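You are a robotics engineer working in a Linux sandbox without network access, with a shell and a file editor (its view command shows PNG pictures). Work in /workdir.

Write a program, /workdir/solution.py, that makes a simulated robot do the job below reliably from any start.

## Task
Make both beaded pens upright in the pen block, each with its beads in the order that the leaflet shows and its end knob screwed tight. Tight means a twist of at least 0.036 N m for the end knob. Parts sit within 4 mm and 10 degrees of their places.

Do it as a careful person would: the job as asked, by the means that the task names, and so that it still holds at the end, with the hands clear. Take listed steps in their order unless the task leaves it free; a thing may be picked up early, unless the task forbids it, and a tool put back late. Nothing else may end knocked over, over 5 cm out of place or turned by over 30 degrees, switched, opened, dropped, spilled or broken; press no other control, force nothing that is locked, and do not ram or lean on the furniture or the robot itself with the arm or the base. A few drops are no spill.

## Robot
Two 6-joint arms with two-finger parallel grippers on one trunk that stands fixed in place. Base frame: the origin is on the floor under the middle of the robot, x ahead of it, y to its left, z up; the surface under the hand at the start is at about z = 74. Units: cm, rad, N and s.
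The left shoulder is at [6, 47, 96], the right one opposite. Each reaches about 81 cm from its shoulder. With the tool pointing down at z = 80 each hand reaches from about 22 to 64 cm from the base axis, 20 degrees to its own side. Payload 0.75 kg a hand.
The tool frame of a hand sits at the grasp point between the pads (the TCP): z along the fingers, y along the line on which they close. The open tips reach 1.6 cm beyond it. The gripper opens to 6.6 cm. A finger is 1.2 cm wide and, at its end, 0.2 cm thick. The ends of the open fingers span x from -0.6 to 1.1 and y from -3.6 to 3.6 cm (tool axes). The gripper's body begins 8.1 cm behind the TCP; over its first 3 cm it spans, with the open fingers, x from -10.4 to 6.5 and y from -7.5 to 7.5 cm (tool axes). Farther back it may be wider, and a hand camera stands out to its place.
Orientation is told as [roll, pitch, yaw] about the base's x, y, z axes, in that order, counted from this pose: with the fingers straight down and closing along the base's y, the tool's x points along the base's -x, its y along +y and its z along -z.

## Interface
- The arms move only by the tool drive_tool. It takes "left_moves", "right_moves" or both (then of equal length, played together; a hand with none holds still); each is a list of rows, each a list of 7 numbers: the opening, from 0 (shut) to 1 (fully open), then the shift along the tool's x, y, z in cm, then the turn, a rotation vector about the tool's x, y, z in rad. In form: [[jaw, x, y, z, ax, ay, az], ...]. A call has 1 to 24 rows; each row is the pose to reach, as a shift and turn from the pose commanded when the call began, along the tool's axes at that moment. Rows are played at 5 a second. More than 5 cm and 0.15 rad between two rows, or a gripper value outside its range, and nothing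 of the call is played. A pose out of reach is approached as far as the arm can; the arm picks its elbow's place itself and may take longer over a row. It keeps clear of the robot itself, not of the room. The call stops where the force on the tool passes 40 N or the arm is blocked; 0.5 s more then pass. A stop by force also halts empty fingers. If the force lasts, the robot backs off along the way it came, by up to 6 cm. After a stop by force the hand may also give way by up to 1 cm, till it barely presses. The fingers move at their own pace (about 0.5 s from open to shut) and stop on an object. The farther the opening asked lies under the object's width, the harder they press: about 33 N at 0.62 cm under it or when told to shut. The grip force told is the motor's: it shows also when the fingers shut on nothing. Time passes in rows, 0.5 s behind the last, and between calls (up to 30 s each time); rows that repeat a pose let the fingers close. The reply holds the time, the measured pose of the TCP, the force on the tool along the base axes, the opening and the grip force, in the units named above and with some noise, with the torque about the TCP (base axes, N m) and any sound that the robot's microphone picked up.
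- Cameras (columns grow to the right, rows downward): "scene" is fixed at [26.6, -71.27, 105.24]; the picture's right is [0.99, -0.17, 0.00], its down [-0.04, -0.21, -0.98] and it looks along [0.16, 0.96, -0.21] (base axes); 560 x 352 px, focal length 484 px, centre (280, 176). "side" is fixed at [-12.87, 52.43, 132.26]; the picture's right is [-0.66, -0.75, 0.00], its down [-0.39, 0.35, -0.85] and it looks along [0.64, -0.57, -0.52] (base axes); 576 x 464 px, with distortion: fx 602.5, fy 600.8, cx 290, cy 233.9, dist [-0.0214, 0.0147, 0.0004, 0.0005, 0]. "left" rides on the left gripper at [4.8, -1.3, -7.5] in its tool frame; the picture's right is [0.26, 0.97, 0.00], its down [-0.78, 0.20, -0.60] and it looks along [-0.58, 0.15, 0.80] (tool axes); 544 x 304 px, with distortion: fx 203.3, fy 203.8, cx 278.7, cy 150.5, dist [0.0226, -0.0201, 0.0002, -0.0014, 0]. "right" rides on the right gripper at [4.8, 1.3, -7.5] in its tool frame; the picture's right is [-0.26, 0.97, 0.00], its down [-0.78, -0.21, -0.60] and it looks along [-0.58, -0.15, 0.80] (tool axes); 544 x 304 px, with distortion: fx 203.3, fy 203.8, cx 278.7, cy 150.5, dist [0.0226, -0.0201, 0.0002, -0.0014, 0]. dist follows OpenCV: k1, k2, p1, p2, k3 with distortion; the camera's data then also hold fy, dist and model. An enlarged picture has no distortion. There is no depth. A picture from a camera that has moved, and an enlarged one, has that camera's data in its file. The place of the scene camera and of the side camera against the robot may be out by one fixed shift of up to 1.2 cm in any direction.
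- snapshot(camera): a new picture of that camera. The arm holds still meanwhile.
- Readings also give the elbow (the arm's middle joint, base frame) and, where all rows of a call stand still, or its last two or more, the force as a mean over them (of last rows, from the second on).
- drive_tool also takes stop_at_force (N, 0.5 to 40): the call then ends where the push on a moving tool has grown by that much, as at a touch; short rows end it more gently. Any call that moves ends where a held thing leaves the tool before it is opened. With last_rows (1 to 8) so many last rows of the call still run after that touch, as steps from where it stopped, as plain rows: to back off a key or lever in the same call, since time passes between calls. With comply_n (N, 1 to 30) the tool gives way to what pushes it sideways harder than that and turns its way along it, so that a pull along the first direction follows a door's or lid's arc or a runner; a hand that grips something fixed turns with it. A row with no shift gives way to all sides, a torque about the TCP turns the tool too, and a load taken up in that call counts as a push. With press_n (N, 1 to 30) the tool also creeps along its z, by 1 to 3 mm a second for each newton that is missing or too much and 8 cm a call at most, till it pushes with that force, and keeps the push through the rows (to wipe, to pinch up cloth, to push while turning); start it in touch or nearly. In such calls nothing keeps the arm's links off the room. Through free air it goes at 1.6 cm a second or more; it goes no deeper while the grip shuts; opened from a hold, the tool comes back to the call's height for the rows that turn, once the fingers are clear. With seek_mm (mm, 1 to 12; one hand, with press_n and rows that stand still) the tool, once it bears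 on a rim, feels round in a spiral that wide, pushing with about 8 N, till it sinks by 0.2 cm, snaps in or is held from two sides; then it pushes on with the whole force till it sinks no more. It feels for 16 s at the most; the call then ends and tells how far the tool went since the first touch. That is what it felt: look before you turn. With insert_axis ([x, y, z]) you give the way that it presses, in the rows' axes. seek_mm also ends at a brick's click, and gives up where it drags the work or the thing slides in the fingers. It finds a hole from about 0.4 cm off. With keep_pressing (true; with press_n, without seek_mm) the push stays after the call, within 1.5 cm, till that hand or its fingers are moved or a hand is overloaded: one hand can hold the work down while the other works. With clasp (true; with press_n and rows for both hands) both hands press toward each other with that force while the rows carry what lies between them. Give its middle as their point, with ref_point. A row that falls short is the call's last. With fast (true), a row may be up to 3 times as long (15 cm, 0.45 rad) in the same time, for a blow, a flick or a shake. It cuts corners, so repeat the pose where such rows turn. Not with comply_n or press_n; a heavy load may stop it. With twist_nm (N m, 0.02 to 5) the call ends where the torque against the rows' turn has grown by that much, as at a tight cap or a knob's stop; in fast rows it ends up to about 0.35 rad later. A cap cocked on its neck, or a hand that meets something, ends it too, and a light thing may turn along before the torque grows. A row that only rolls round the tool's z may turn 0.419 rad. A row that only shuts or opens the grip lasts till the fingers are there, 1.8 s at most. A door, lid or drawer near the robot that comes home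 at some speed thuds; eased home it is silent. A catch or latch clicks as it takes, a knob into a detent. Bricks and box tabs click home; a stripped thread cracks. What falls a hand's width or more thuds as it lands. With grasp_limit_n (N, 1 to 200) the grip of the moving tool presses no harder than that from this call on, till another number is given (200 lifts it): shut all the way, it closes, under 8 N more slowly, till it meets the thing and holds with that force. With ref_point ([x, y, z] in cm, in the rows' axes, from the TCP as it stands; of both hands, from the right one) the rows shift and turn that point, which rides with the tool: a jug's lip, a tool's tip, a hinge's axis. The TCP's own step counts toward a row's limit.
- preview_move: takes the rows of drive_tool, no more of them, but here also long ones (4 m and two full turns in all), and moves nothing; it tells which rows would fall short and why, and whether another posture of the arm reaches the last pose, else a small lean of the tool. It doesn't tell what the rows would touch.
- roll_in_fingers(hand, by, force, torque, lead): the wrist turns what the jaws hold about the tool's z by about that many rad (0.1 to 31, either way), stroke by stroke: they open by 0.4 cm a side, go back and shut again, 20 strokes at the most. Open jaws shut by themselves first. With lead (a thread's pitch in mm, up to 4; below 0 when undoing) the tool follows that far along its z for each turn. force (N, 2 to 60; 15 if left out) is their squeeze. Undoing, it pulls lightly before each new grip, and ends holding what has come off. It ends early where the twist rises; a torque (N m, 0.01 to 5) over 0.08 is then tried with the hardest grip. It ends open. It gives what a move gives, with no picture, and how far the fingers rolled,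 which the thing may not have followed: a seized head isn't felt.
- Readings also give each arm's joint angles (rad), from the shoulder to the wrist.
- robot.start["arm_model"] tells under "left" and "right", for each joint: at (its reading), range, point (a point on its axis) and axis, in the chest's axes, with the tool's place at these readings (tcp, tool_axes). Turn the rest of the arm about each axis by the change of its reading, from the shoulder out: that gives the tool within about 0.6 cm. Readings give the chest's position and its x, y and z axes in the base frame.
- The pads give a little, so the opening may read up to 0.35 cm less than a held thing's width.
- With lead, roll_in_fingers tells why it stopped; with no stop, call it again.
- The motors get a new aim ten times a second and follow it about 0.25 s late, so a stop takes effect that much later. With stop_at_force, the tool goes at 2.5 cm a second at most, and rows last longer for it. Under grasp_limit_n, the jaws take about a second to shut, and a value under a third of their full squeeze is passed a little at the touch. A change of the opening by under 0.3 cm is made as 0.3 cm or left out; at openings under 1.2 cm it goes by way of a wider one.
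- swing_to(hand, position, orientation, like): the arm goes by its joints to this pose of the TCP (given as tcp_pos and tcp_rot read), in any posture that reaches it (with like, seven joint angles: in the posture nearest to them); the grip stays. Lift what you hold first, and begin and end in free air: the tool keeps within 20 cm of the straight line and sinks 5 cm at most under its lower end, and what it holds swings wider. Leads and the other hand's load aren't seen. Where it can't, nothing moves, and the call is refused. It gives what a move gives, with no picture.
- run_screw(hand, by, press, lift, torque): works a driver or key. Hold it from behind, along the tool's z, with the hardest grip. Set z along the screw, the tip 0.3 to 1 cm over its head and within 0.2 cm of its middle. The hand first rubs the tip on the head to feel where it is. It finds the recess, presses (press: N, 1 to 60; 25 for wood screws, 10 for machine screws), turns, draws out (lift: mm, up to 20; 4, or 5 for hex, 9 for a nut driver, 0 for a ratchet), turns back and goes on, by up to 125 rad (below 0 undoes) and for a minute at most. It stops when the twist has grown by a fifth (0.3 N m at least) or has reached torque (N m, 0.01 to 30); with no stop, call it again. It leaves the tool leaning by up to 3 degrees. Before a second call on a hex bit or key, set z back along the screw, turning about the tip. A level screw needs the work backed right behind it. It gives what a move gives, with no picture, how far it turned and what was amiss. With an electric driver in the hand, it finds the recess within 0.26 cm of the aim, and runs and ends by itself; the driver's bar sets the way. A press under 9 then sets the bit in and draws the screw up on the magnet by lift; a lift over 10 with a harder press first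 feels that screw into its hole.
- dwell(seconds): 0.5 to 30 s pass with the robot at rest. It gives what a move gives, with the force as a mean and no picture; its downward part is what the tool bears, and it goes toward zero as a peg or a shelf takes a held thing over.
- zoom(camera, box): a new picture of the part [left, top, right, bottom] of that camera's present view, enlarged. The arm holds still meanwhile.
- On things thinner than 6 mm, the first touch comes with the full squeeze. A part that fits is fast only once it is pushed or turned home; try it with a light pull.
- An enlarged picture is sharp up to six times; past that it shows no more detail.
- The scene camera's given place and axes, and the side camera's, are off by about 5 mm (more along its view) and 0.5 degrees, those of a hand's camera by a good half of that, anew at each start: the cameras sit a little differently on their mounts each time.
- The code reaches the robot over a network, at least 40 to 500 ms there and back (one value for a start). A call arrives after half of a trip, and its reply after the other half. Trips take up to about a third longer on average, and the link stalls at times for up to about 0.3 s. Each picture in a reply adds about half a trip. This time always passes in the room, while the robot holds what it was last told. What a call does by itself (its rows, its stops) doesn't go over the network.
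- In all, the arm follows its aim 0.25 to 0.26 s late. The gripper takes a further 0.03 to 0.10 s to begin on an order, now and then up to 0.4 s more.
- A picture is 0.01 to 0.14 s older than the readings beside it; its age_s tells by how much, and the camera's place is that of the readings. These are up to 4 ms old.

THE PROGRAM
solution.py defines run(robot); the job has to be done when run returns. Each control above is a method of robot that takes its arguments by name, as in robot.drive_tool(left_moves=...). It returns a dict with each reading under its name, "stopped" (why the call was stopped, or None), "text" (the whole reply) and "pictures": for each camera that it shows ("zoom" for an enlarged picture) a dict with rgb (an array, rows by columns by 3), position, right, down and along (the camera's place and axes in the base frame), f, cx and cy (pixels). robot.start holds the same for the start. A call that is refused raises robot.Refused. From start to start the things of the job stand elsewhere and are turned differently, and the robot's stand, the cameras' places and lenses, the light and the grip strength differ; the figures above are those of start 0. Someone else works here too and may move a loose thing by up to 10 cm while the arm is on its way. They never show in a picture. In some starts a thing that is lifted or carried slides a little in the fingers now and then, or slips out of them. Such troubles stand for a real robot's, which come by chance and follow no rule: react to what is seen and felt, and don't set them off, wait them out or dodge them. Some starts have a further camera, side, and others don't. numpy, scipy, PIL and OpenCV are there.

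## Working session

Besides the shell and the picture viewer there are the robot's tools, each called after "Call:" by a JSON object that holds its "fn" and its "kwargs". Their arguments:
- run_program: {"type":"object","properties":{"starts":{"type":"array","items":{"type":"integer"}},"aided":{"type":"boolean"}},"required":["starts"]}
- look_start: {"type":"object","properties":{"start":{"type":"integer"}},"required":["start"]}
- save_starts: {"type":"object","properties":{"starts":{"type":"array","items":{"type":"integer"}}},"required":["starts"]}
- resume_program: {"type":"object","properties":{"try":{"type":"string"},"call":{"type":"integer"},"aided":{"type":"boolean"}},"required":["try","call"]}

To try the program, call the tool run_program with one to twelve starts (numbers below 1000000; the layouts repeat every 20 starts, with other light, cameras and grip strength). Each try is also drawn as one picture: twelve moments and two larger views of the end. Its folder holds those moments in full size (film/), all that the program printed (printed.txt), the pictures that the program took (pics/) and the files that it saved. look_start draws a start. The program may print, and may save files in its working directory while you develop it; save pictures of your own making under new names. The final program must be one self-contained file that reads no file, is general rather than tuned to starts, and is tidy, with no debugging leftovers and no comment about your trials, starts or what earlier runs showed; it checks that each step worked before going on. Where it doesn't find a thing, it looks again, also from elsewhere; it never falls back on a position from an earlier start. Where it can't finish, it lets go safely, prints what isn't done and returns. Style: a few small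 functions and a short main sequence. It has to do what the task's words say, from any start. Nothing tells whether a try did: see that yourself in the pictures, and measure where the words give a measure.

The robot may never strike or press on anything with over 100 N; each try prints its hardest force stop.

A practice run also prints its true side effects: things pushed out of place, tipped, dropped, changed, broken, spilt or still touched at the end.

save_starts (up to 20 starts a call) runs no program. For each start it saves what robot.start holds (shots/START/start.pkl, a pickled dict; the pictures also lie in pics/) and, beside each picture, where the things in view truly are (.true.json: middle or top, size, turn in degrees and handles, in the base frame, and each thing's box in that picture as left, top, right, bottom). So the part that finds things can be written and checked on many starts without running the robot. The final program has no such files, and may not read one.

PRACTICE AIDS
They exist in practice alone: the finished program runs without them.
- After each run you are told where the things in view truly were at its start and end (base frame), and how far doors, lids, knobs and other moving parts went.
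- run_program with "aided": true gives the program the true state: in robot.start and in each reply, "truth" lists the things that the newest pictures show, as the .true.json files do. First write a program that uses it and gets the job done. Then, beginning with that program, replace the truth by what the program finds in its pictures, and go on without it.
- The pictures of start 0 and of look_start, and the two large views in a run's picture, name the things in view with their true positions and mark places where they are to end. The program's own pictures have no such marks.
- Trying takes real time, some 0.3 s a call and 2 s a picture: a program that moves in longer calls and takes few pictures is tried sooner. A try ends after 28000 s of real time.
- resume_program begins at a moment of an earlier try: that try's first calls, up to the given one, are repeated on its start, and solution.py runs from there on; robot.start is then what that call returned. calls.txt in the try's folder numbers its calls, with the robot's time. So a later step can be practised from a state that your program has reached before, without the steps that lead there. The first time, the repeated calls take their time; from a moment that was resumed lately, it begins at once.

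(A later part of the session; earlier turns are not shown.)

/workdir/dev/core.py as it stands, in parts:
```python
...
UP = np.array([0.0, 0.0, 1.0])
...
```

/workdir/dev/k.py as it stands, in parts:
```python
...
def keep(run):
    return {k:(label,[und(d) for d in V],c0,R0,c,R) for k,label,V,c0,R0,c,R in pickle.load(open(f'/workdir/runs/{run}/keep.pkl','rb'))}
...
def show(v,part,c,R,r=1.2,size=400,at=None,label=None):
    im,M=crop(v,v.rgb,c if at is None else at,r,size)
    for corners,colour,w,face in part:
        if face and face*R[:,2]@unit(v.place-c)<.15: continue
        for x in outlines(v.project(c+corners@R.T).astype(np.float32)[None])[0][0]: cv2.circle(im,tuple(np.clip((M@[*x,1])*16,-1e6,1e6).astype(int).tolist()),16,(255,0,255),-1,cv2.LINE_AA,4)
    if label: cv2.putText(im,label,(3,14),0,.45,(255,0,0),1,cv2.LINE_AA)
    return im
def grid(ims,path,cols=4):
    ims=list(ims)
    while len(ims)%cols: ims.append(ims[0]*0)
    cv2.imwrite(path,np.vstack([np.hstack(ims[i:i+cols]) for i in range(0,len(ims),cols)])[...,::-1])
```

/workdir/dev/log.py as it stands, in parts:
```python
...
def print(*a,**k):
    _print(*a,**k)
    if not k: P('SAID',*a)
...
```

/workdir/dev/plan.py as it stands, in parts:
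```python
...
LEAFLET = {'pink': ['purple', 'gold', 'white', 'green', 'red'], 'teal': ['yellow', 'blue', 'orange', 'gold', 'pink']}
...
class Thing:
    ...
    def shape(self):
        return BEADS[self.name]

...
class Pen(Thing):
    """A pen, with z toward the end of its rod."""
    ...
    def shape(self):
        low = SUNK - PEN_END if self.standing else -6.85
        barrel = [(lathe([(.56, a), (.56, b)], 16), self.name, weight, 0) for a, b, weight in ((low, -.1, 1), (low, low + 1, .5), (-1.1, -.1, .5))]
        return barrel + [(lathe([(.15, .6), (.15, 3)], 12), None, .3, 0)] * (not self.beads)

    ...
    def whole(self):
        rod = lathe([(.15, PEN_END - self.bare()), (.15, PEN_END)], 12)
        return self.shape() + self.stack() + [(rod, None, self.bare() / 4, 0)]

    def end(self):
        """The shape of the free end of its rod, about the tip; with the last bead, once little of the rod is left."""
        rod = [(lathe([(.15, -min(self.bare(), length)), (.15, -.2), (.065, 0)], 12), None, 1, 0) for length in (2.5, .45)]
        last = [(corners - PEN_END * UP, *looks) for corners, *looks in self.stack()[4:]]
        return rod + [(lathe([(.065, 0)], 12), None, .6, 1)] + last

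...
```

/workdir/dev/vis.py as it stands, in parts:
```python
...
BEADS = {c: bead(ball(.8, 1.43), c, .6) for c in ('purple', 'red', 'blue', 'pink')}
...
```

Call:
{"fn": "run_program", "kwargs": {"starts": [22,24,25,28,29,31,32]}}

```text
start 22: the program ran to its end; ended at 1966 s after 1021 calls; force stops 0; side effects: none; picture: runs/046_start22/film.png
truly, at the start (base frame, cm): pen block middle [56.5, 3.9, 75.9], turned 102.0 degrees; round bead middle [56.4, -12.6, 74.7], turned -101.0 degrees; spacer bead middle [40.9, -17.4, 75.8], turned -90.0 degrees; large bead middle [31.9, -16.3, 75.0], turned -21.0 degrees; faceted bead middle [53.1, -26.9, 74.7], turned 128.0 degrees; round bead middle [42.9, 3.2, 74.7], turned 156.0 degrees; pen blank middle [36.0, 18.9, 76.2], turned -104.0 degrees; faceted bead middle [47.6, -8.3, 74.7], turned 13.0 degrees; round bead middle [61.0, -21.8, 74.7], turned 127.0 degrees; large bead middle [41.3, -10.5, 75.0], turned 72.0 degrees; spacer bead middle [50.9, -17.4, 75.8], turned -90.0 degrees; round bead middle [31.0, -27.0, 74.7], turned 80.0 degrees; pen blank middle [34.6, 13.5, 76.2], turned -104.0 degrees; end knob middle [31.1, 0.5, 74.7], turned -120.0 degrees; end knob middle [48.5, -1.2, 74.7], turned -89.0 degrees; bead board middle [45.9, -20.0, 74.9], turned -90.0 degrees
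truly, at the end (base frame, cm): pen block middle [56.5, 3.9, 75.9], turned 102.0 degrees; round bead middle [55.9, 7.9, 83.9], turned -79.0 degrees; spacer bead middle [57.6, 0.3, 88.5], turned -174.0 degrees; large bead middle [55.9, 7.9, 86.5], turned -134.0 degrees; faceted bead middle [55.9, 7.9, 88.2], turned -96.0 degrees; round bead middle [56.0, 7.9, 89.6], turned 156.0 degrees; pen blank middle [55.8, 7.9, 82.7], turned 15.0 degrees; faceted bead middle [57.5, 0.2, 83.9], turned 59.0 degrees; round bead middle [57.5, 0.2, 85.4], turned 95.0 degrees; large bead middle [57.6, 0.3, 87.0], turned -12.0 degrees; spacer bead middle [55.9, 7.9, 85.1], turned -112.0 degrees; round bead middle [57.6, 0.3, 89.6], turned -55.0 degrees; pen blank middle [57.5, 0.2, 82.7], turned 43.0 degrees; end knob middle [55.9, 7.9, 91.0], turned -160.0 degrees; end knob middle [57.7, 0.3, 91.0], turned -138.0 degrees; spacer ring middle [32.4, 31.5, 75.0], turned -90.0 degrees
the fingers did not close on the green bead
the rod of the teal pen is not to be seen
The pink pen is made.
The teal pen is made.

start 24: the program ran to its end; ended at 648 s after 277 calls; force stops 0; side effects: none; picture: runs/046_start24/film.png
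truly, at the start (base frame, cm): pen block middle [51.4, 3.3, 75.9], turned 171.0 degrees; round bead middle [47.5, -20.2, 74.8], turned 2.0 degrees; spacer bead middle [41.1, -11.2, 75.8], turned -90.0 degrees; large bead middle [31.2, -7.8, 75.0], turned -9.0 degrees; faceted bead middle [56.0, -3.9, 74.7], turned 13.0 degrees; round bead middle [62.5, -21.3, 74.7], turned -114.0 degrees; pen blank middle [51.3, 26.8, 76.2], turned -120.0 degrees; faceted bead middle [36.8, -6.0, 74.7], turned -92.0 degrees; round bead middle [38.4, -1.2, 74.7], turned 46.0 degrees; large bead middle [60.8, -12.6, 75.0], turned 65.0 degrees; spacer bead middle [51.1, -11.1, 75.8], turned -90.0 degrees; round bead middle [34.2, -15.8, 75.6], turned 126.0 degrees; pen blank middle [48.5, 21.9, 76.2], turned -120.0 degrees; end knob middle [36.7, 7.4, 74.7], turned 84.0 degrees; end knob middle [33.8, -2.1, 74.7], turned 147.0 degrees; yarn peg middle [53.6, 36.7, 79.2], turned -90.0 degrees
truly, at the end (base frame, cm): pen block middle [51.4, 3.3, 75.9], turned 171.0 degrees; round bead middle [47.5, -20.2, 74.8], turned 2.0 degrees; spacer bead middle [41.1, -11.2, 75.8], turned -90.0 degrees; large bead middle [31.2, -7.8, 75.0], turned -9.0 degrees; faceted bead middle [56.0, -3.9, 74.7], turned 13.0 degrees; round bead middle [62.5, -21.3, 74.7], turned -114.0 degrees; pen blank middle [51.3, 26.8, 76.2], turned -120.0 degrees; faceted bead middle [36.8, -6.0, 74.7], turned -92.0 degrees; round bead middle [38.4, -1.2, 74.7], turned 46.0 degrees; large bead middle [60.8, -12.6, 75.0], turned 65.0 degrees; spacer bead middle [51.1, -11.1, 75.8], turned -90.0 degrees; round bead middle [34.2, -15.8, 75.6], turned 126.0 degrees; pen blank middle [48.5, 21.9, 76.2], turned -120.0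 degrees; end knob middle [36.7, 7.4, 74.7], turned 84.0 degrees; end knob middle [33.8, -2.1, 74.7], turned 147.0 degrees; spacer ring middle [32.4, 36.5, 75.0], turned -90.0 degrees
no arm can take the teal pen to its hole
no arm can take the teal pen to its hole
no arm can take the teal pen to its hole
no arm can take the teal pen to its hole
no arm can take the teal pen to its hole
Trying again does not help.
The pink pen still needs to be stood in the block, its purple bead, its gold bead, its white bead, its green bead, its red bead, its knob screwed tight.
The teal pen still needs to be stood in the block, its yellow bead, its blue bead, its orange bead, its gold bead, its pink bead, its knob screwed tight.

start 25: the program ran to its end; ended at 1261 s after 784 calls; force stops 0; side effects: none; picture: runs/046_start25/film.png
truly, at the start (base frame, cm): pen block middle [42.8, -10.9, 75.9], turned -89.0 degrees; round bead middle [48.9, -17.7, 74.7], turned 68.0 degrees; spacer bead middle [40.9, -22.4, 75.8], turned -90.0 degrees; large bead middle [30.6, -10.3, 75.0], turned -145.0 degrees; faceted bead middle [36.2, -4.4, 74.7], turned -131.0 degrees; round bead middle [32.3, -27.3, 74.7], turned 169.0 degrees; pen blank middle [43.4, 9.9, 76.2], turned -99.0 degrees; faceted bead middle [50.7, -26.2, 75.6], turned -122.0 degrees; round bead middle [35.3, -14.6, 74.7], turned -149.0 degrees; large bead middle [51.6, -9.4, 75.0], turned -140.0 degrees; spacer bead middle [50.9, -22.4, 75.8], turned -90.0 degrees; round bead middle [61.0, -25.7, 74.7], turned -78.0 degrees; pen blank middle [42.5, 4.4, 76.2], turned -99.0 degrees; end knob middle [29.4, -6.4, 74.7], turned 83.0 degrees; end knob middle [36.6, -8.4, 74.7], turned -83.0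 degrees; bead board middle [45.9, -25.0, 74.9], turned -90.0 degrees
truly, at the end (base frame, cm): pen block middle [42.9, -10.8, 75.9], turned -89.0 degrees; round bead middle [42.8, -6.7, 83.9], turned -80.0 degrees; spacer bead middle [42.9, -14.8, 88.5], turned 114.0 degrees; large bead middle [42.8, -6.7, 86.5], turned 86.0 degrees; faceted bead middle [42.8, -6.7, 88.2], turned 161.0 degrees; round bead middle [42.8, -6.7, 89.6], turned -11.0 degrees; pen blank middle [42.8, -6.8, 82.7], turned -46.0 degrees; faceted bead middle [42.9, -14.8, 83.9], turned -92.0 degrees; round bead middle [42.9, -14.8, 85.4], turned 28.0 degrees; large bead middle [42.9, -14.8, 87.0], turned 86.0 degrees; spacer bead middle [42.8, -6.7, 85.1], turned 145.0 degrees; round bead middle [42.9, -14.8, 89.6], turned -112.0 degrees; pen blank middle [42.9, -14.8, 82.7], turned 42.0 degrees; end knob middle [42.8, -6.7, 91.0], turned -99.0 degrees; end knob middle [42.9, -14.8, 91.0], turned 140.0 degrees; spacer ring middle [32.4, 26.5, 75.0], turned -90.0 degrees
The pink pen is made.
The teal pen is made.

start 28: the program ran to its end; ended at 1482 s after 798 calls; force stops 0; side effects: none; picture: runs/046_start28/film.png
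truly, at the start (base frame, cm): pen block middle [40.0, -12.6, 75.9], turned -10.0 degrees; round bead middle [35.6, -38.4, 74.7], turned 88.0 degrees; spacer bead middle [37.0, -27.8, 75.8], turned -91.0 degrees; large bead middle [55.3, -13.7, 75.0], turned 132.0 degrees; faceted bead middle [50.6, -20.0, 74.7], turned -127.0 degrees; round bead middle [30.2, -23.5, 74.7], turned -177.0 degrees; pen blank middle [47.8, 6.9, 76.2], turned -72.0 degrees; faceted bead middle [54.3, -20.0, 74.7], turned -16.0 degrees; round bead middle [43.9, -22.2, 74.7], turned 31.0 degrees; large bead middle [30.8, -20.1, 75.0], turned 172.0 degrees; spacer bead middle [47.0, -28.0, 75.8], turned -91.0 degrees; round bead middle [29.6, -33.1, 75.6], turned 66.0 degrees; pen blank middle [49.5, 1.6, 76.2], turned -72.0 degrees; end knob middle [49.5, 15.5, 74.7], turned -136.0 degrees; end knob middle [46.1, -20.6, 74.7], turned 76.0 degrees; bead board middle [41.9, -30.5, 74.9], turned -91.0 degrees
truly, at the end (base frame, cm): 
the fingers did not close on the knob
The pink pen is made.
The teal pen is made.

start 29: the program ran to its end; ended at 1534 s after 835 calls; force stops 0; side effects: none; picture: runs/046_start29/film.png
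truly, at the start (base frame, cm): pen block middle [52.4, -4.2, 75.9], turned -14.0 degrees; round bead middle [63.4, -11.9, 74.7], turned 43.0 degrees; spacer bead middle [45.9, -17.4, 75.8], turned -90.0 degrees; large bead middle [37.5, -9.9, 75.0], turned 66.0 degrees; faceted bead middle [44.8, -26.7, 74.7], turned 144.0 degrees; round bead middle [55.1, -27.0, 74.7], turned 115.0 degrees; pen blank middle [55.2, 18.0, 76.2], turned -72.0 degrees; faceted bead middle [37.0, -14.8, 74.7], turned 111.0 degrees; round bead middle [35.0, -24.2, 74.7], turned -113.0 degrees; large bead middle [65.0, -19.9, 75.0], turned 150.0 degrees; spacer bead middle [55.9, -17.4, 75.8], turned -90.0 degrees; round bead middle [41.9, -21.6, 75.6], turned -156.0 degrees; pen blank middle [56.9, 12.7, 76.2], turned -72.0 degrees; end knob middle [42.2, 3.1, 74.7], turned 71.0 degrees; end knob middle [38.2, -5.1, 74.7], turned 33.0 degrees; bead board middle [50.9, -20.0, 74.9], turned -90.0 degrees
truly, at the end (base frame, cm): pen block middle [52.5, -4.0, 75.9], turned -16.0 degrees; round bead middle [48.6, -2.8, 83.9], turned 14.0 degrees; spacer bead middle [56.4, -4.9, 88.5], turned -153.0 degrees; large bead middle [48.6, -2.7, 86.5], turned -13.0 degrees; faceted bead middle [48.6, -2.7, 88.2], turned -109.0 degrees; round bead middle [48.6, -2.7, 89.6], turned 76.0 degrees; pen blank middle [48.6, -2.8, 82.7], turned -4.0 degrees; faceted bead middle [56.4, -5.0, 83.9], turned -153.0 degrees; round bead middle [56.4, -4.9, 85.4], turned 13.0 degrees; large bead middle [56.4, -4.9, 87.0], turned -160.0 degrees; spacer bead middle [48.6, -2.8, 85.1], turned -87.0 degrees; round bead middle [56.4, -4.9, 89.6], turned 162.0 degrees; pen blank middle [56.3, -5.0, 82.7], turned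 44.0 degrees; end knob middle [48.6, -2.7, 91.0], turned 51.0 degrees; end knob middle [56.4, -4.9, 91.0], turned -178.0 degrees; spacer ring middle [37.4, 31.5, 75.0], turned -90.0 degrees
the teal pen does not stand in its hole
The pink pen is made.
The teal pen is made.

start 31: the program ran to its end; ended at 1808 s after 1028 calls; force stops 0; side effects: bp knob0 is still touched; bp teal is still touched; picture: runs/046_start31/film.png
truly, at the start (base frame, cm): pen block middle [51.2, 2.3, 75.9], turned -161.0 degrees; round bead middle [29.6, -4.9, 74.7], turned 44.0 degrees; spacer bead middle [40.9, -12.4, 75.8], turned -90.0 degrees; large bead middle [61.4, -13.7, 75.0], turned -115.0 degrees; faceted bead middle [42.3, -18.4, 75.6], turned -84.0 degrees; round bead middle [40.4, -6.6, 74.7], turned -107.0 degrees; pen blank middle [41.9, 26.1, 76.2], turned -115.0 degrees; faceted bead middle [56.1, -25.3, 74.8], turned -16.0 degrees; round bead middle [50.3, -5.6, 74.7], turned 113.0 degrees; large bead middle [31.6, -14.2, 75.0], turned -87.0 degrees; spacer bead middle [50.9, -12.4, 75.8], turned -90.0 degrees; round bead middle [43.9, 11.4, 74.7], turned -103.0 degrees; pen blank middle [39.6, 21.0, 76.2], turned -115.0 degrees; end knob middle [57.6, 21.1, 74.7], turned -82.0 degrees; end knob middle [40.0, 1.6, 74.7], turned 132.0 degrees; bead board middle [45.9, -15.0, 74.9], turned -90.0 degrees
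truly, at the end (base frame, cm): pen block middle [51.2, 2.3, 75.9], turned -161.0 degrees; round bead middle [55.0, 3.9, 83.9], turned 102.0 degrees; spacer bead middle [49.8, 7.2, 86.1], turned -105.0 degrees; large bead middle [55.0, 4.1, 86.5], turned -123.0 degrees; faceted bead middle [55.0, 4.1, 88.2], turned -60.0 degrees; round bead middle [55.0, 4.2, 89.6], turned -111.0 degrees; pen blank middle [55.0, 3.9, 82.7], turned 5.0 degrees; faceted bead middle [49.8, 2.8, 85.0], turned 96.0 degrees; round bead middle [49.8, 4.2, 85.4], turned 175.0 degrees; large bead middle [49.8, 5.8, 85.8], turned -148.0 degrees; spacer bead middle [55.0, 4.0, 85.0], turned -108.0 degrees; round bead middle [27.1, 4.0, 74.8], turned 179.0 degrees; pen blank middle [49.8, 1.6, 84.8], turned -3.0 degrees; end knob middle [24.1, 36.2, 102.4], turned 148.0 degrees; end knob middle [55.1, 4.2, 91.0], turned -44.0 degrees; bead board middle [45.8, -15.1, 74.9], turned -90.0 degrees
the right arm cannot reach [54.2  2.8 94.4]
the knob does not catch its thread
the right arm cannot hold the teal pen upright at [46.8  0.8 82.8]
the right arm cannot hold the teal pen upright at [46.8  0.8 82.8]
the right arm cannot hold the teal pen upright at [46.8  0.8 82.8]

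         ~^^^^^^^^
  File "solution.py", line 1941, in recovering
    if ABORT[0]<0: raise Abort()
                   ^^^^^^^^^^^^^
<run_path>.Abort

start 32: the program ran to its end; ended at 1624 s after 812 calls; force stops 0; side effects: none; picture: runs/046_start32/film.png
truly, at the start (base frame, cm): pen block middle [47.8, -3.3, 75.9], turned 83.0 degrees; round bead middle [37.3, -6.7, 74.8], turned 4.0 degrees; spacer bead middle [40.9, -17.4, 75.8], turned -90.0 degrees; large bead middle [60.0, -14.6, 75.0], turned -64.0 degrees; faceted bead middle [39.7, -26.3, 74.7], turned 38.0 degrees; round bead middle [57.7, -9.0, 74.7], turned -28.0 degrees; pen blank middle [45.4, 17.2, 76.2], turned -92.0 degrees; faceted bead middle [57.8, -3.2, 74.7], turned 165.0 degrees; round bead middle [33.3, -0.7, 74.7], turned -46.0 degrees; large bead middle [49.9, -13.6, 75.0], turned -80.0 degrees; spacer bead middle [50.9, -17.4, 75.8], turned -90.0 degrees; round bead middle [55.9, -27.3, 74.7], turned 17.0 degrees; pen blank middle [45.3, 11.6, 76.2], turned -92.0 degrees; end knob middle [28.7, 18.5, 74.7], turned 62.0 degrees; end knob middle [39.7, -11.4, 74.7], turned 87.0 degrees; pen rest middle [48.5, 14.3, 75.0], turned -92.0 degrees
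truly, at the end (base frame, cm): pen block middle [47.9, -3.4, 75.9], turned 83.0 degrees; round bead middle [48.2, 0.6, 83.9], turned -52.0 degrees; spacer bead middle [47.8, -7.3, 88.5], turned 126.0 degrees; large bead middle [48.2, 0.6, 86.5], turned -36.0 degrees; faceted bead middle [48.2, 0.6, 88.2], turned 7.0 degrees; round bead middle [48.2, 0.6, 89.6], turned -29.0 degrees; pen blank middle [48.3, 0.6, 82.7], turned 55.0 degrees; faceted bead middle [47.6, -7.3, 83.9], turned 48.0 degrees; round bead middle [47.7, -7.3, 85.4], turned -147.0 degrees; large bead middle [47.8, -7.3, 87.0], turned -109.0 degrees; spacer bead middle [48.2, 0.6, 85.1], turned -154.0 degrees; round bead middle [47.9, -7.3, 89.6], turned 93.0 degrees; pen blank middle [47.6, -7.3, 82.7], turned 29.0 degrees; end knob middle [47.9, -7.3, 91.0], turned 29.0 degrees; end knob middle [48.1, 0.6, 91.0], turned 83.0 degrees; spacer ring middle [32.4, 31.5, 75.0], turned -90.0 degrees
The pink pen is made.
The teal pen is made.
```

```bash
cd /workdir; grep -n -E "SAID|==" runs/046_start31/log.txt | cut -c1-100 | tail -22; awk '/== 28/{f=1} f' runs/046_start31/log.txt | cut -c1-230 | head -70
```

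```text
1:   0 == 1 t=0 g
4:  50 == 2 t=83 level_with_block
6:  55 == 15 t=124 stand_pen pink pen
17: 100 == 16 t=201 stand_pen teal pen
28: 138 == 17 t=261 thread pink pen
39: 170 == 18 t=318 thread teal pen
56: 234 == 19 t=430 thread pink pen
67: 276 == 20 t=495 thread teal pen
78: 305 == 21 t=538 thread pink pen
89: 337 == 22 t=591 thread teal pen
100: 367 == 23 t=637 thread pink pen
108: 387 SAID the right arm cannot reach [54.2  2.8 94.4]
124: 483 == 24 t=843 thread teal pen
135: 515 == 25 t=898 thread pink pen
146: 546 == 26 t=948 thread teal pen
157: 580 == 27 t=1000 close pink pen
210: 745 == 28 t=1300 close teal pen
256: 855 SAID the knob does not catch its thread
263: 914 SAID the right arm cannot hold the teal pen upright at [46.8  0.8 82.8]
269: 971 SAID the right arm cannot hold the teal pen upright at [46.8  0.8 82.8]
275:1028 SAID the right arm cannot hold the teal pen upright at [46.8  0.8 82.8]
 745 == 28 t=1300 close teal pen
 745   holder right [36.    8.   84.25]
 749   #127 knob [57.13 20.69 74.8 ] moved [-0.01 -0.01  0.11] tilt 0 sc [0.92 0.57] body [0.24 0.2 ]
 754   sunk True None n 3 -1.5 0.5 3.7 -0.2 | end [ 0.01 -0.33  1.01] f -0.1
 755   grip l [57.18 20.68 76.29] lean 0.01 w 1.19 F [-10.3   5.6   3.2]
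 756   picked knob [-0.03  0.    1.49]
 770   grip r [46.61 -0.02 81.33] lean 1.34 w 1.06 F [-7.9 -6.5  5.6]
 771   #129 fit [46.98  0.55 82.68] moved [ 0.12  0.02 -0.07] tilt 3 sc [0.89 0.67]
 772   #131 held hold [-1.64 -0.    0.24] was [-1.46  0.    0.34] turned 1.7 sc 1.05 w 1.06
 775   #132 held hold [-1.65 -0.01  0.25] was [-1.64 -0.    0.24] turned 0.2 sc 1.05 w 1.06
 781   #133 whole [35.82  8.13 84.49] moved [ 0.04  0.01 -0.14] tilt 2 sc [1.75 2.16] tip [35.81  8.34 92.63]
 782   #135 held hold [0.01 0.21 3.74] was [-0.03  0.    1.49] turned 35.6 sc 0.5 w 1.17
 782   #136 hover_over_rod [35.79  8.31 92.62] moved [-0.02 -0.03 -0.01] tilt 1 sc [0.97 1.56]
 782   False  pen tilt [0.   0.02]
 787   sunk True knob n 4 1.7 0.4 0.3 -7.2 | end [ 0.42 -2.57 -6.05] f -4.9
 789   pull [-0.05  0.19  7.32] [35.8   8.76 95.77] [35.84  8.1  84.72]
 790   grip l [35.8   8.75 95.72] lean 0.04 w 1.21 F [ 6.6 -7.5  1.1]
 792   stays False [35.68  8.87 98.2 ] 1.21 [35.85  8.11 84.8 ]
 793   grip l [35.71  8.87 98.32] lean 0.03 w 1.15 F [ 0.2 -0.3 -4.9]
 800   #138 whole [35.92  8.13 85.03] moved [0.07 0.   0.07] tilt 2 sc [1.77 2.09] tip [35.78  8.29 93.18]
 801   #140 held hold [0.   0.18 3.35] was [0.01 0.21 3.74] turned 0.0 sc 0.52 w 1.15
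 801   #141 hover_over_rod [35.77  8.29 93.18] moved [-0.01 -0.    0.  ] tilt 2 sc [1.51 1.52]
 801   False  pen tilt [-0.01  0.02]
 808   sunk True knob n 6 -1.8 -0.5 4.9 -4.3 | 0.1 -0.2 4.5 -1.1 | 0.2 -0.5 2.8 -2.3 | 0.3 -0.5 1.2 -2.8 | -0.1 0.1 -3.1 -2.4 | end [ 0.4  -0.43 -5.73] f -1.6
 810   pull [0.22 0.2  7.64] [36.03  8.74 96.18] [35.88  8.15 85.2 ]
 811   grip l [36.03  8.75 96.17] lean 0.03 w 1.21 F [-0.5  1.5  0.5]
 813   stays False [36.1   8.68 99.03] 1.21 [35.9   8.14 85.22]
 814   grip l [36.06  8.75 99.09] lean 0.03 w 1.15 F [ 6.6 -8.7  0.6]
 821   #143 whole [35.93  8.12 85.27] moved [ 0.04 -0.04 -0.02] tilt 2 sc [1.72 2.09] tip [35.78  8.29 93.42]
 822   #145 held hold [0.02 0.2  3.35] was [0.   0.18 3.35] turned 0.0 sc 0.53 w 1.15
 822   #146 hover_over_rod [35.77  8.3  93.44] moved [-0.01  0.02  0.02] tilt 1 sc [1.53 1.05]
 822   False  pen tilt [-0.01  0.02]
 828   sunk True knob n 5 0.5 -0.5 0.5 -1.7 | 0.5 -0.6 -1.2 -2.2 | end [ 0.12 -0.17 -6.43] f -3.1
 830   pull [0.17 0.34 7.83] [35.96  8.9  96.49] [35.91  8.16 85.32]
 831   grip l [35.98  8.93 96.47] lean 0.03 w 1.21 F [ 1.9 -2.3  2.2]
 833   stays False [35.96  8.93 99.22] 1.21 [35.91  8.16 85.33]
 834   grip l [35.97  8.93 99.26] lean 0.02 w 1.15 F [ 3.4 -5.5 -1.7]
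 841   #148 whole [35.9   8.21 85.37] moved [-0.01  0.05 -0.  ] tilt 1 sc [1.68 2.12] tip [35.84  8.29 93.52]
 842   #150 held hold [0.03 0.21 3.35] was [0.02 0.2  3.35] turned 0.0 sc 0.48 w 1.13
 842   #151 hover_over_rod [35.8   8.31 93.5 ] moved [-0.04  0.01 -0.02] tilt 2 sc [1.53 1.49]
 842   False  pen tilt [-0.01  0.02]
 849   sunk True knob n 6 -0.4 -0.3 4.1 -2.8 | -0.8 0.1 1.4 -2.9 | -0.6 0.3 1.1 -0.7 | -0.6 0.6 -2.9 -0.7 | end [ 0.67 -0.66 -5.87] f -0.3
 851   pull [0.51 0.11 8.14] [36.37  8.65 96.87] [35.91  8.18 85.37]
 852   grip l [36.35  8.65 96.87] lean 0.01 w 1.19 F [ 0.8 -0.6  1. ]
 854   stays False [36.26  8.71 99.34] 1.19 [35.91  8.18 85.37]
 855   grip l [36.28  8.72 99.39] lean 0.01 w 1.13 F [ 1.4 -3.3 -2.9]
 855 SAID the knob does not catch its thread
 855 RECOVER
 857 SOUND thud, thud
 908 survey 24
 908   stock [50.66  1.81 77.8 ] pink [54.  3. 83.] standing teal [47.  1. 83.] knob None
 913   #153 find_hole [46.79  0.83 77.88] moved [-0.07  0.3   0.08] tilt 0 sc [0.86 0.88]
 914   #155 held hold [-1.78  0.08  0.86] was [-1.55  0.    0.3 ] turned 18.8 sc 0.95 w 1.06
 914 SAID the right arm cannot hold the teal pen upright at [46.8  0.8 82.8]
 914 RECOVER
 965 survey 24
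 965   stock [50.58  2.11 77.8 ] pink [54.  3. 83.] standing teal [47.  1. 83.] knob None
 970   #156 find_hole [46.81  0.85 77.84] moved [0.02 0.01 0.04] tilt 0 sc [0.89 0.89]
 971   #158 held hold [-1.78  0.11  0.93] was [-1.78  0.08  0.86] turned 1.9 sc 0.98 w 1.06
 971 SAID the right arm cannot hold the teal pen upright at [46.8  0.8 82.8]
 971 RECOVER
1022 survey 24
1022   stock [50.6   2.12 77.8 ] pink [54.  3. 83.] standing teal [47.  1. 83.] knob None
1027   #159 find_hole [46.8   0.83 77.88] moved [-0.02 -0.02  0.08] tilt 0 sc [0.89 0.9 ]
1028   #161 held hold [-1.78  0.09  1.01] was [-1.78  0.11  0.93] turned 0.8 sc 0.97 w 1.06
1028 SAID the right arm cannot hold the teal pen upright at [46.8  0.8 82.8]
1028 RECOVER
1028 Traceback (most recent call last):
  File "solution.py", line 1964, in run
    try: _run(robot)
```

View /workdir/runs/046_start31/film.png

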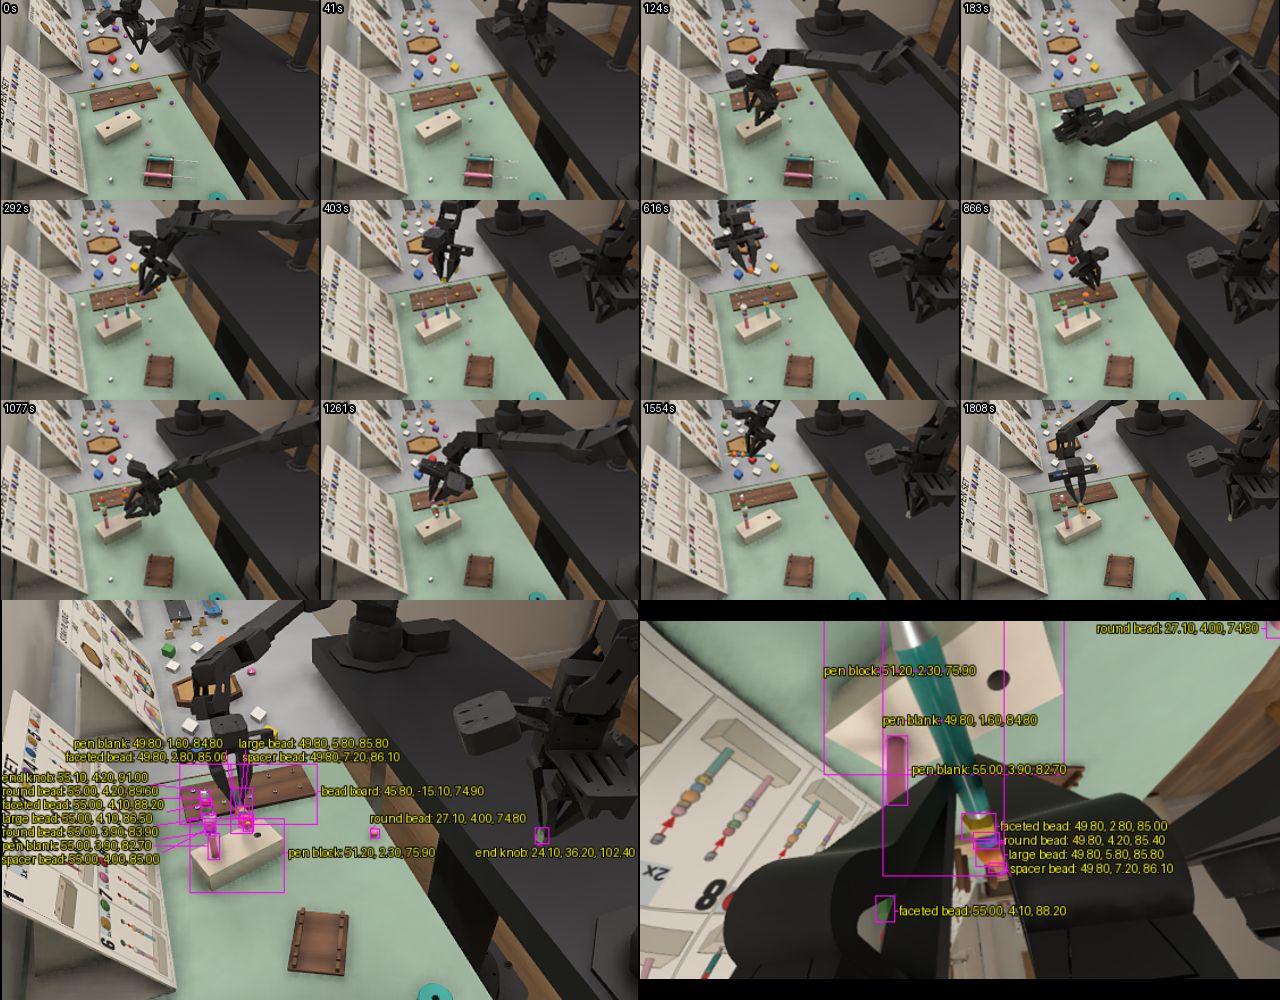

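```bash
cd /workdir; sed -n 100,109p runs/046_start31/log.txt | cut -c1-200; grep -B7 "SAID the rod" runs/046_start22/log.txt | cut -c1-200;  grep -B5 -A5 "SAID the teal pen does not stand" runs/046_start29/log.txt | cut -c1-200; for s in 22 28; do grep -B5 -A4 "SAID the fingers" runs/046_start$s/log.txt | cut -c1-260; done; head -4 runs/046_start24/log.txt | cut -c1-300; grep -h "lean 0\.0.*" runs/046_start*/log.txt | grep filled
```

```text
 367 == 23 t=637 thread pink pen
 371   #66 green [ 41.56 -18.66  75.71] moved [-0.04 -0.06 -0.19] tilt 0 sc [1.07 1.  ] body [0.6  0.53]
 378   sunk True None n 4 -0.1 0.4 4.0 -0.4 | -0.7 -0.5 2.2 -0.9 | end [-0.74 -0.44 -1.31] f -1.5
 379   grip r [ 41.13 -18.19  76.76] lean 0.76 w 1.64 F [1.4 5.1 3.6]
 380   picked green bead [0.26 0.   1.2 ]
 386   #68 whole [54.67  3.14 82.82] moved [ 0.2  -0.02  0.07] tilt 2 sc [0.8  0.75] tip [54.37  3.16 90.96]
 387   #70 held hold [ 0.29 -0.02  1.22] was [0.26 0.   1.2 ] turned 13.6 sc 0.51 w 1.64
 387   #71 hover_over_rod [54.43  3.13 90.99] moved [ 0.05 -0.02  0.03] tilt 1 sc [0.8  0.77]
 387 SAID the right arm cannot reach [54.2  2.8 94.4]
 387 RECOVER
 519   #89 gold [ 41.81 -17.6   75.66] moved [ 0.01 -0.   -0.  ] tilt 0 sc [0.97 1.16] body [0.57 0.56]
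 528   sunk True None n 6 -1.5 2.5 5.3 -1.5 | 0.8 -0.6 4.1 -1.8 | 0.3 0.1 3.5 -1.7 | 0.1 0.2 1.6 -1.6 | end [1.3  0.64 0.88] f -0.7
 529   grip r [ 42.06 -18.08  76.93] lean 0.75 w 1.27 F [2.5 0.6 3.5]
 530   picked gold bead [0.48 0.   1.29]
 536   #91 whole [58.06  0.42 82.75] moved [-0.09  0.43 -0.  ] tilt 6 sc [1.02 1.36] tip [58.05 -0.37 90.86]
 537   #93 held hold [ 0.46 -0.    1.28] was [0.48 0.   1.29] turned 0.0 sc 0.66 w 1.27
 537   #94 hover_over_rod [58.1  -0.01 90.83] moved [ 0.05  0.37 -0.03] tilt 5 sc [0.56 0.7 ]
 537 SAID the rod of the teal pen is not to be seen
  73   #6 held hold [-1.01  0.   -0.26] was [-0.98  0.   -0.22] turned 0.8 sc 0.88 w 1.07
  75   #7 held hold [-1.    0.01 -0.22] was [-1.01  0.   -0.26] turned 0.2 sc 0.91 w 1.07
  90   sunk True teal pen n 14 -0.7 -0.2 2.8 1.3 | 0.4 -1.0 2.7 -1.0 | 0.1 -0.9 1.7 -1.3 | -0.3 -0.6 -0.0 -0.1 | -0.6 -0.6 -0.6 -0.7 | end [  0.84  -0.54 -29.47] f -3.3
  90   release teal pen [56.66 -5.59 83.03] l [56.34 -5.43 82.07] lean 1.00 w 1.07 F [ 1.6 -3.9 -1.1]
  93   #8 leave_standing [56.77 -5.65 82.72] moved [ 0.11 -0.06 -0.03] tilt 1 sc [0.21]
  93 SAID the teal pen does not stand in its hole
  93 RECOVER
 142 survey 24
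 142   stock [52.64 -4.47 77.8 ] pink [56. 18. 76.] teal [56. -6. 83.] standing purple [ 63. -12.  75.] green [ 45. -27.  75.] red [ 55. -27.  75.] blue [ 35. -24.  75.] pink [ 42. -22.  76.] orange [
 142 == 16 t=276 stand_pen pink pen
 147   #9 examine_pen [55.41 17.95 76.51] moved [-0.46  0.02  0.31] tilt 89 sc [0.95 0.99]
 415   #74 green [30.16 -5.54 74.85] moved [-0. -0.  0.] tilt 0 sc [1.1  0.02 0.01] body [0.64 0.01 0.01]
 418   #77 green [30.16 -5.54 74.85] moved [-0.  0.  0.] tilt 0 sc [1.1  0.02 0.01 0.01] body [0.64 0.01 0.01 0.02]
 425   sunk True None n 5 1.4 -1.3 5.7 -0.6 | 0.2 -0.1 3.7 -0.5 | 0.2 -0.4 3.2 0.4 | end [-0.01  0.24  0.47] f -0.1
 426   grip l [30.23 -5.19 76.03] lean 0.45 w 0.0 F [ 0.  -0.7  1.6]
 426   picked green bead [0.42 0.02 1.27]
 426 SAID the fingers did not close on the green bead
 426 RECOVER
 477 survey 24
 477   stock [57.37  3.92 77.8 ] pink [57.  8. 83.] standing teal [58. -0. 83.] standing green [ 39. -10.  75.] red [44.  3. 75.] pink [ 32. -27.  75.] gold [ 42. -17.  76.] knob [49. -1. 75.] knob [32.  1. 75.]
 482   #81 green [ 38.63 -10.21  74.76] moved [-0.01  0.02  0.1 ] tilt 0 sc [1.08 1.1 ] body [0.61 0.63]
 470   holder left None
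 474   #96 knob [ 46.18 -20.4   74.65] moved [-0.02  0.02  0.08] tilt 0 sc [0.83 0.85] body [0.25 0.21]
 481   sunk True None n 4 -0.4 -0.5 2.7 -1.5 | -0.2 -0.4 1.8 -1.2 | end [-0.14 -0.09 -0.18] f 0.1
 482   grip r [ 46.11 -20.44  75.94] lean 0.00 w 0.0 F [-0.9  0.1  3.2]
 482   picked knob [ 0.34 -0.    1.26]
 482 SAID the fingers did not close on the knob
 482 RECOVER
 534 survey 24
 534   stock [ 40.03 -12.45  77.8 ] pink [ 36. -12.  83.] standing teal [ 44. -13.  83.] standing knob [49. 16. 75.] knob [ 55. -18.  75.]
 534   holder left None
   0 == 1 t=0 g
  50 survey 24
  50   stock [51.4  2.6 77.8] pink [52. 26. 76.] teal [49. 21. 76.] purple [ 47. -21.  75.] green [56. -5. 75.] red [ 62. -22.  75.] blue [38. -2. 75.] pink [ 34. -16.  76.] orange [ 61. -13.  75.] yellow [37. -6. 75.] gold [ 52. -12.  75.] gold [ 41. -12.  75.] white [31. -8. 75.] knob [34. -3. 75.
  50 == 2 t=86 level_with_block
1016   filled [0.83, 0.83, 0.81, 0.8, 0.81, 0.73, 0.96, 0.97, 0.51, 0.35] lean 0.02407284492710951
1020   filled [0.92, 0.92, 0.83, 0.85, 0.98, 0.99, 0.86, 0.88, 0.59, 0.96] lean 0.04131052520794715
 733   filled [0.7, 0.73, 0.69, 0.77, 0.69, 0.58, 0.9, 0.93, 0.85, 0.9] lean 0.05708155246438331
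 778   filled [0.74, 0.7, 0.71, 0.74, 0.71, 0.59, 0.91, 0.9, 0.43, 0.88] lean 0.010515013000321058
 783   filled [0.93, 0.87, 0.78, 0.76, 0.95, 0.92, 0.85, 0.75, 0.89, 0.86] lean 0.005840165804246229
 792   filled [0.76, 0.84, 0.62, 0.83, 0.69, 0.61, 0.9, 0.97, 0.81, 0.88] lean 0.04927850656809728
 797   filled [0.93, 0.88, 0.87, 0.78, 0.95, 0.9, 0.87, 0.73, 0.94, 0.89] lean 0.004722780621519618
 830   filled [0.84, 0.81, 0.81, 0.77, 0.87, 0.81, 0.96, 0.96, 0.61, 0.52] lean 0.010561363466206725
 834   filled [0.95, 0.94, 0.83, 0.87, 0.97, 0.95, 0.82, 0.83, 0.88, 0.22] lean 0.016999974683849062
 806   filled [0.8, 0.81, 0.81, 0.82, 0.75, 0.72, 0.95, 0.96, 0.34, 0.43] lean 0.017974119027242264
 811   filled [0.92, 0.86, 0.88, 0.8, 0.99, 0.9, 0.83, 0.75, 0.0, 0.82] lean 0.03660748204925282
```

```bash
cd /workdir; grep "held hold" runs/046_start*/log.txt | python3 -c "
import sys,re
import numpy as np
for l in sys.stdin:
    m=re.findall(r'\[([^\]]*)\]',l);a,b=[np.array(x.split(),float) for x in m[:2]];t=float(re.search(r'turned (\S+)',l).group(1));s=float(re.search(r'sc (\S+)',l).group(1))
    if np.abs(a-b).max()>.15 or t>3 or s<.45: print(l.strip()[14:])
"; grep -h "hover_over_rod" runs/046_start*/log.txt | python3 -c "
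import sys,re
import numpy as np
M=[];S=[]
for l in sys.stdin:
    m=re.findall(r'\[([^\]]*)\]',l);M.append(np.array(m[1].split(),float));S.append(np.array(m[2].split(),float))
M=np.array(M);S=np.array(S);print(len(M),np.sort(np.linalg.norm(M,axis=1))[-12:].round(2),np.sort(S.min(1))[:12])
"; grep -h " whole " runs/046_start*/log.txt | python3 -c "
import sys,re
import numpy as np
S=[np.array(re.findall(r'\[([^\]]*)\]',l)[2].split(),float) for l in sys.stdin];print(np.sort(np.min(S,1))[:12])"
```

```text
28/log.txt: 358   #68 held hold [ 0.51 -0.03  1.58] was [0.41 0.   1.27] turned 0.0 sc 0.98 w 1.61
31/log.txt:  74   #6 held hold [-1.63  0.   -0.01] was [-1.33  0.    0.16] turned 4.0 sc 0.85 w 1.06
31/log.txt: 324   #54 held hold [0.32 0.   1.27] was [0.33 0.   1.28] turned 0.0 sc 0.2 w 2.03
31/log.txt: 387   #70 held hold [ 0.29 -0.02  1.22] was [0.26 0.   1.2 ] turned 13.6 sc 0.51 w 1.64
31/log.txt: 772   #131 held hold [-1.64 -0.    0.24] was [-1.46  0.    0.34] turned 1.7 sc 1.05 w 1.06
31/log.txt: 782   #135 held hold [0.01 0.21 3.74] was [-0.03  0.    1.49] turned 35.6 sc 0.5 w 1.17
31/log.txt: 801   #140 held hold [0.   0.18 3.35] was [0.01 0.21 3.74] turned 0.0 sc 0.52 w 1.15
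31/log.txt: 914   #155 held hold [-1.78  0.08  0.86] was [-1.55  0.    0.3 ] turned 18.8 sc 0.95 w 1.06
77 [0.12 0.12 0.12 0.13 0.13 0.13 0.14 0.16 0.16 0.18 0.21 0.37] [0.43 0.46 0.48 0.51 0.51 0.51 0.53 0.54 0.55 0.56 0.56 0.59]
[0.47 0.49 0.51 0.53 0.57 0.58 0.6  0.61 0.61 0.61 0.62 0.62]
```

```bash
cd /workdir; sed -n '/#54 held/,+1p' runs/046_start31/log.txt | cut -c1-150; grep -B4 "#54 held" runs/046_start31/log.txt | cut -c1-150; cat > dev/_v.py <<'E'
exec(open('/workdir/dev/k.py').read())
ims=[]
for s,k,n in ((31,135,'knob'),(31,54,'white'),(31,70,'green'),(28,68,'green')):
    l,V,c0,R0,c,R=keep(f'046_start{s}')[k]
    for v in V: ims+=[show(v,BEADS[n],c,R,1.5,380,at=c0,label=f'{s} {k}'),show(v,BEADS[n],c0,R0,1.5,380,label=f'{k} prior')]
K=keep('046_start22');p=Pen('teal',beads=LEAFLET['teal'][:3]);p.standing=True
l,V,c0,R0,c,R=K[91]
for v in V: ims.append(show(v,p.whole(),c,R,7,380,at=c+2*UP,label='22 91'))
l,V,c0,R0,c,R=K[94]
for v in V: ims.append(show(v,p.end(),c,R,1.6,380,label='22 94'))
p=Pen('teal');p.standing=True
l,V,c0,R0,c,R=keep('046_start29')[8]
for v in V: ims.append(show(v,p.shape(),c,R,5,380,at=c-2*UP,label='29 8'))
l,V,c0,R0,c,R=keep('046_start31')[6]
for v in V: ims+=[show(v,Pen('pink').shape(),c,R,5,380,at=c-3*R[:,2],label='31 6'),show(v,Pen('pink').shape(),c0,R0,5,380,at=c-3*R[:,2],label='prior')]
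grid(ims,'/workdir/v/t.jpg',4)
E
dev/py dev/_v.py
```

```text
 324   #54 held hold [0.32 0.   1.27] was [0.33 0.   1.28] turned 0.0 sc 0.2 w 2.03
 324   #55 hover_over_rod [54.48  3.15 90.99] moved [0.03 0.03 0.09] tilt 1 sc [0.85 0.78]
 315   sunk True None n 4 -0.7 0.3 3.4 -0.6 | end [-0.83 -0.18 -0.  ] f 0.0
 316   grip r [ 60.48 -14.52  76.25] lean 0.76 w 2.03 F [-9.5 -3.5  4.3]
 317   picked white bead [0.33 0.   1.28]
 323   #52 whole [54.59  3.24 82.75] moved [ 0.12  0.08 -0.  ] tilt 1 sc [1.32 0.84] tip [54.46  3.12 90.9 ]
 324   #54 held hold [0.32 0.   1.27] was [0.33 0.   1.28] turned 0.0 sc 0.2 w 2.03
```

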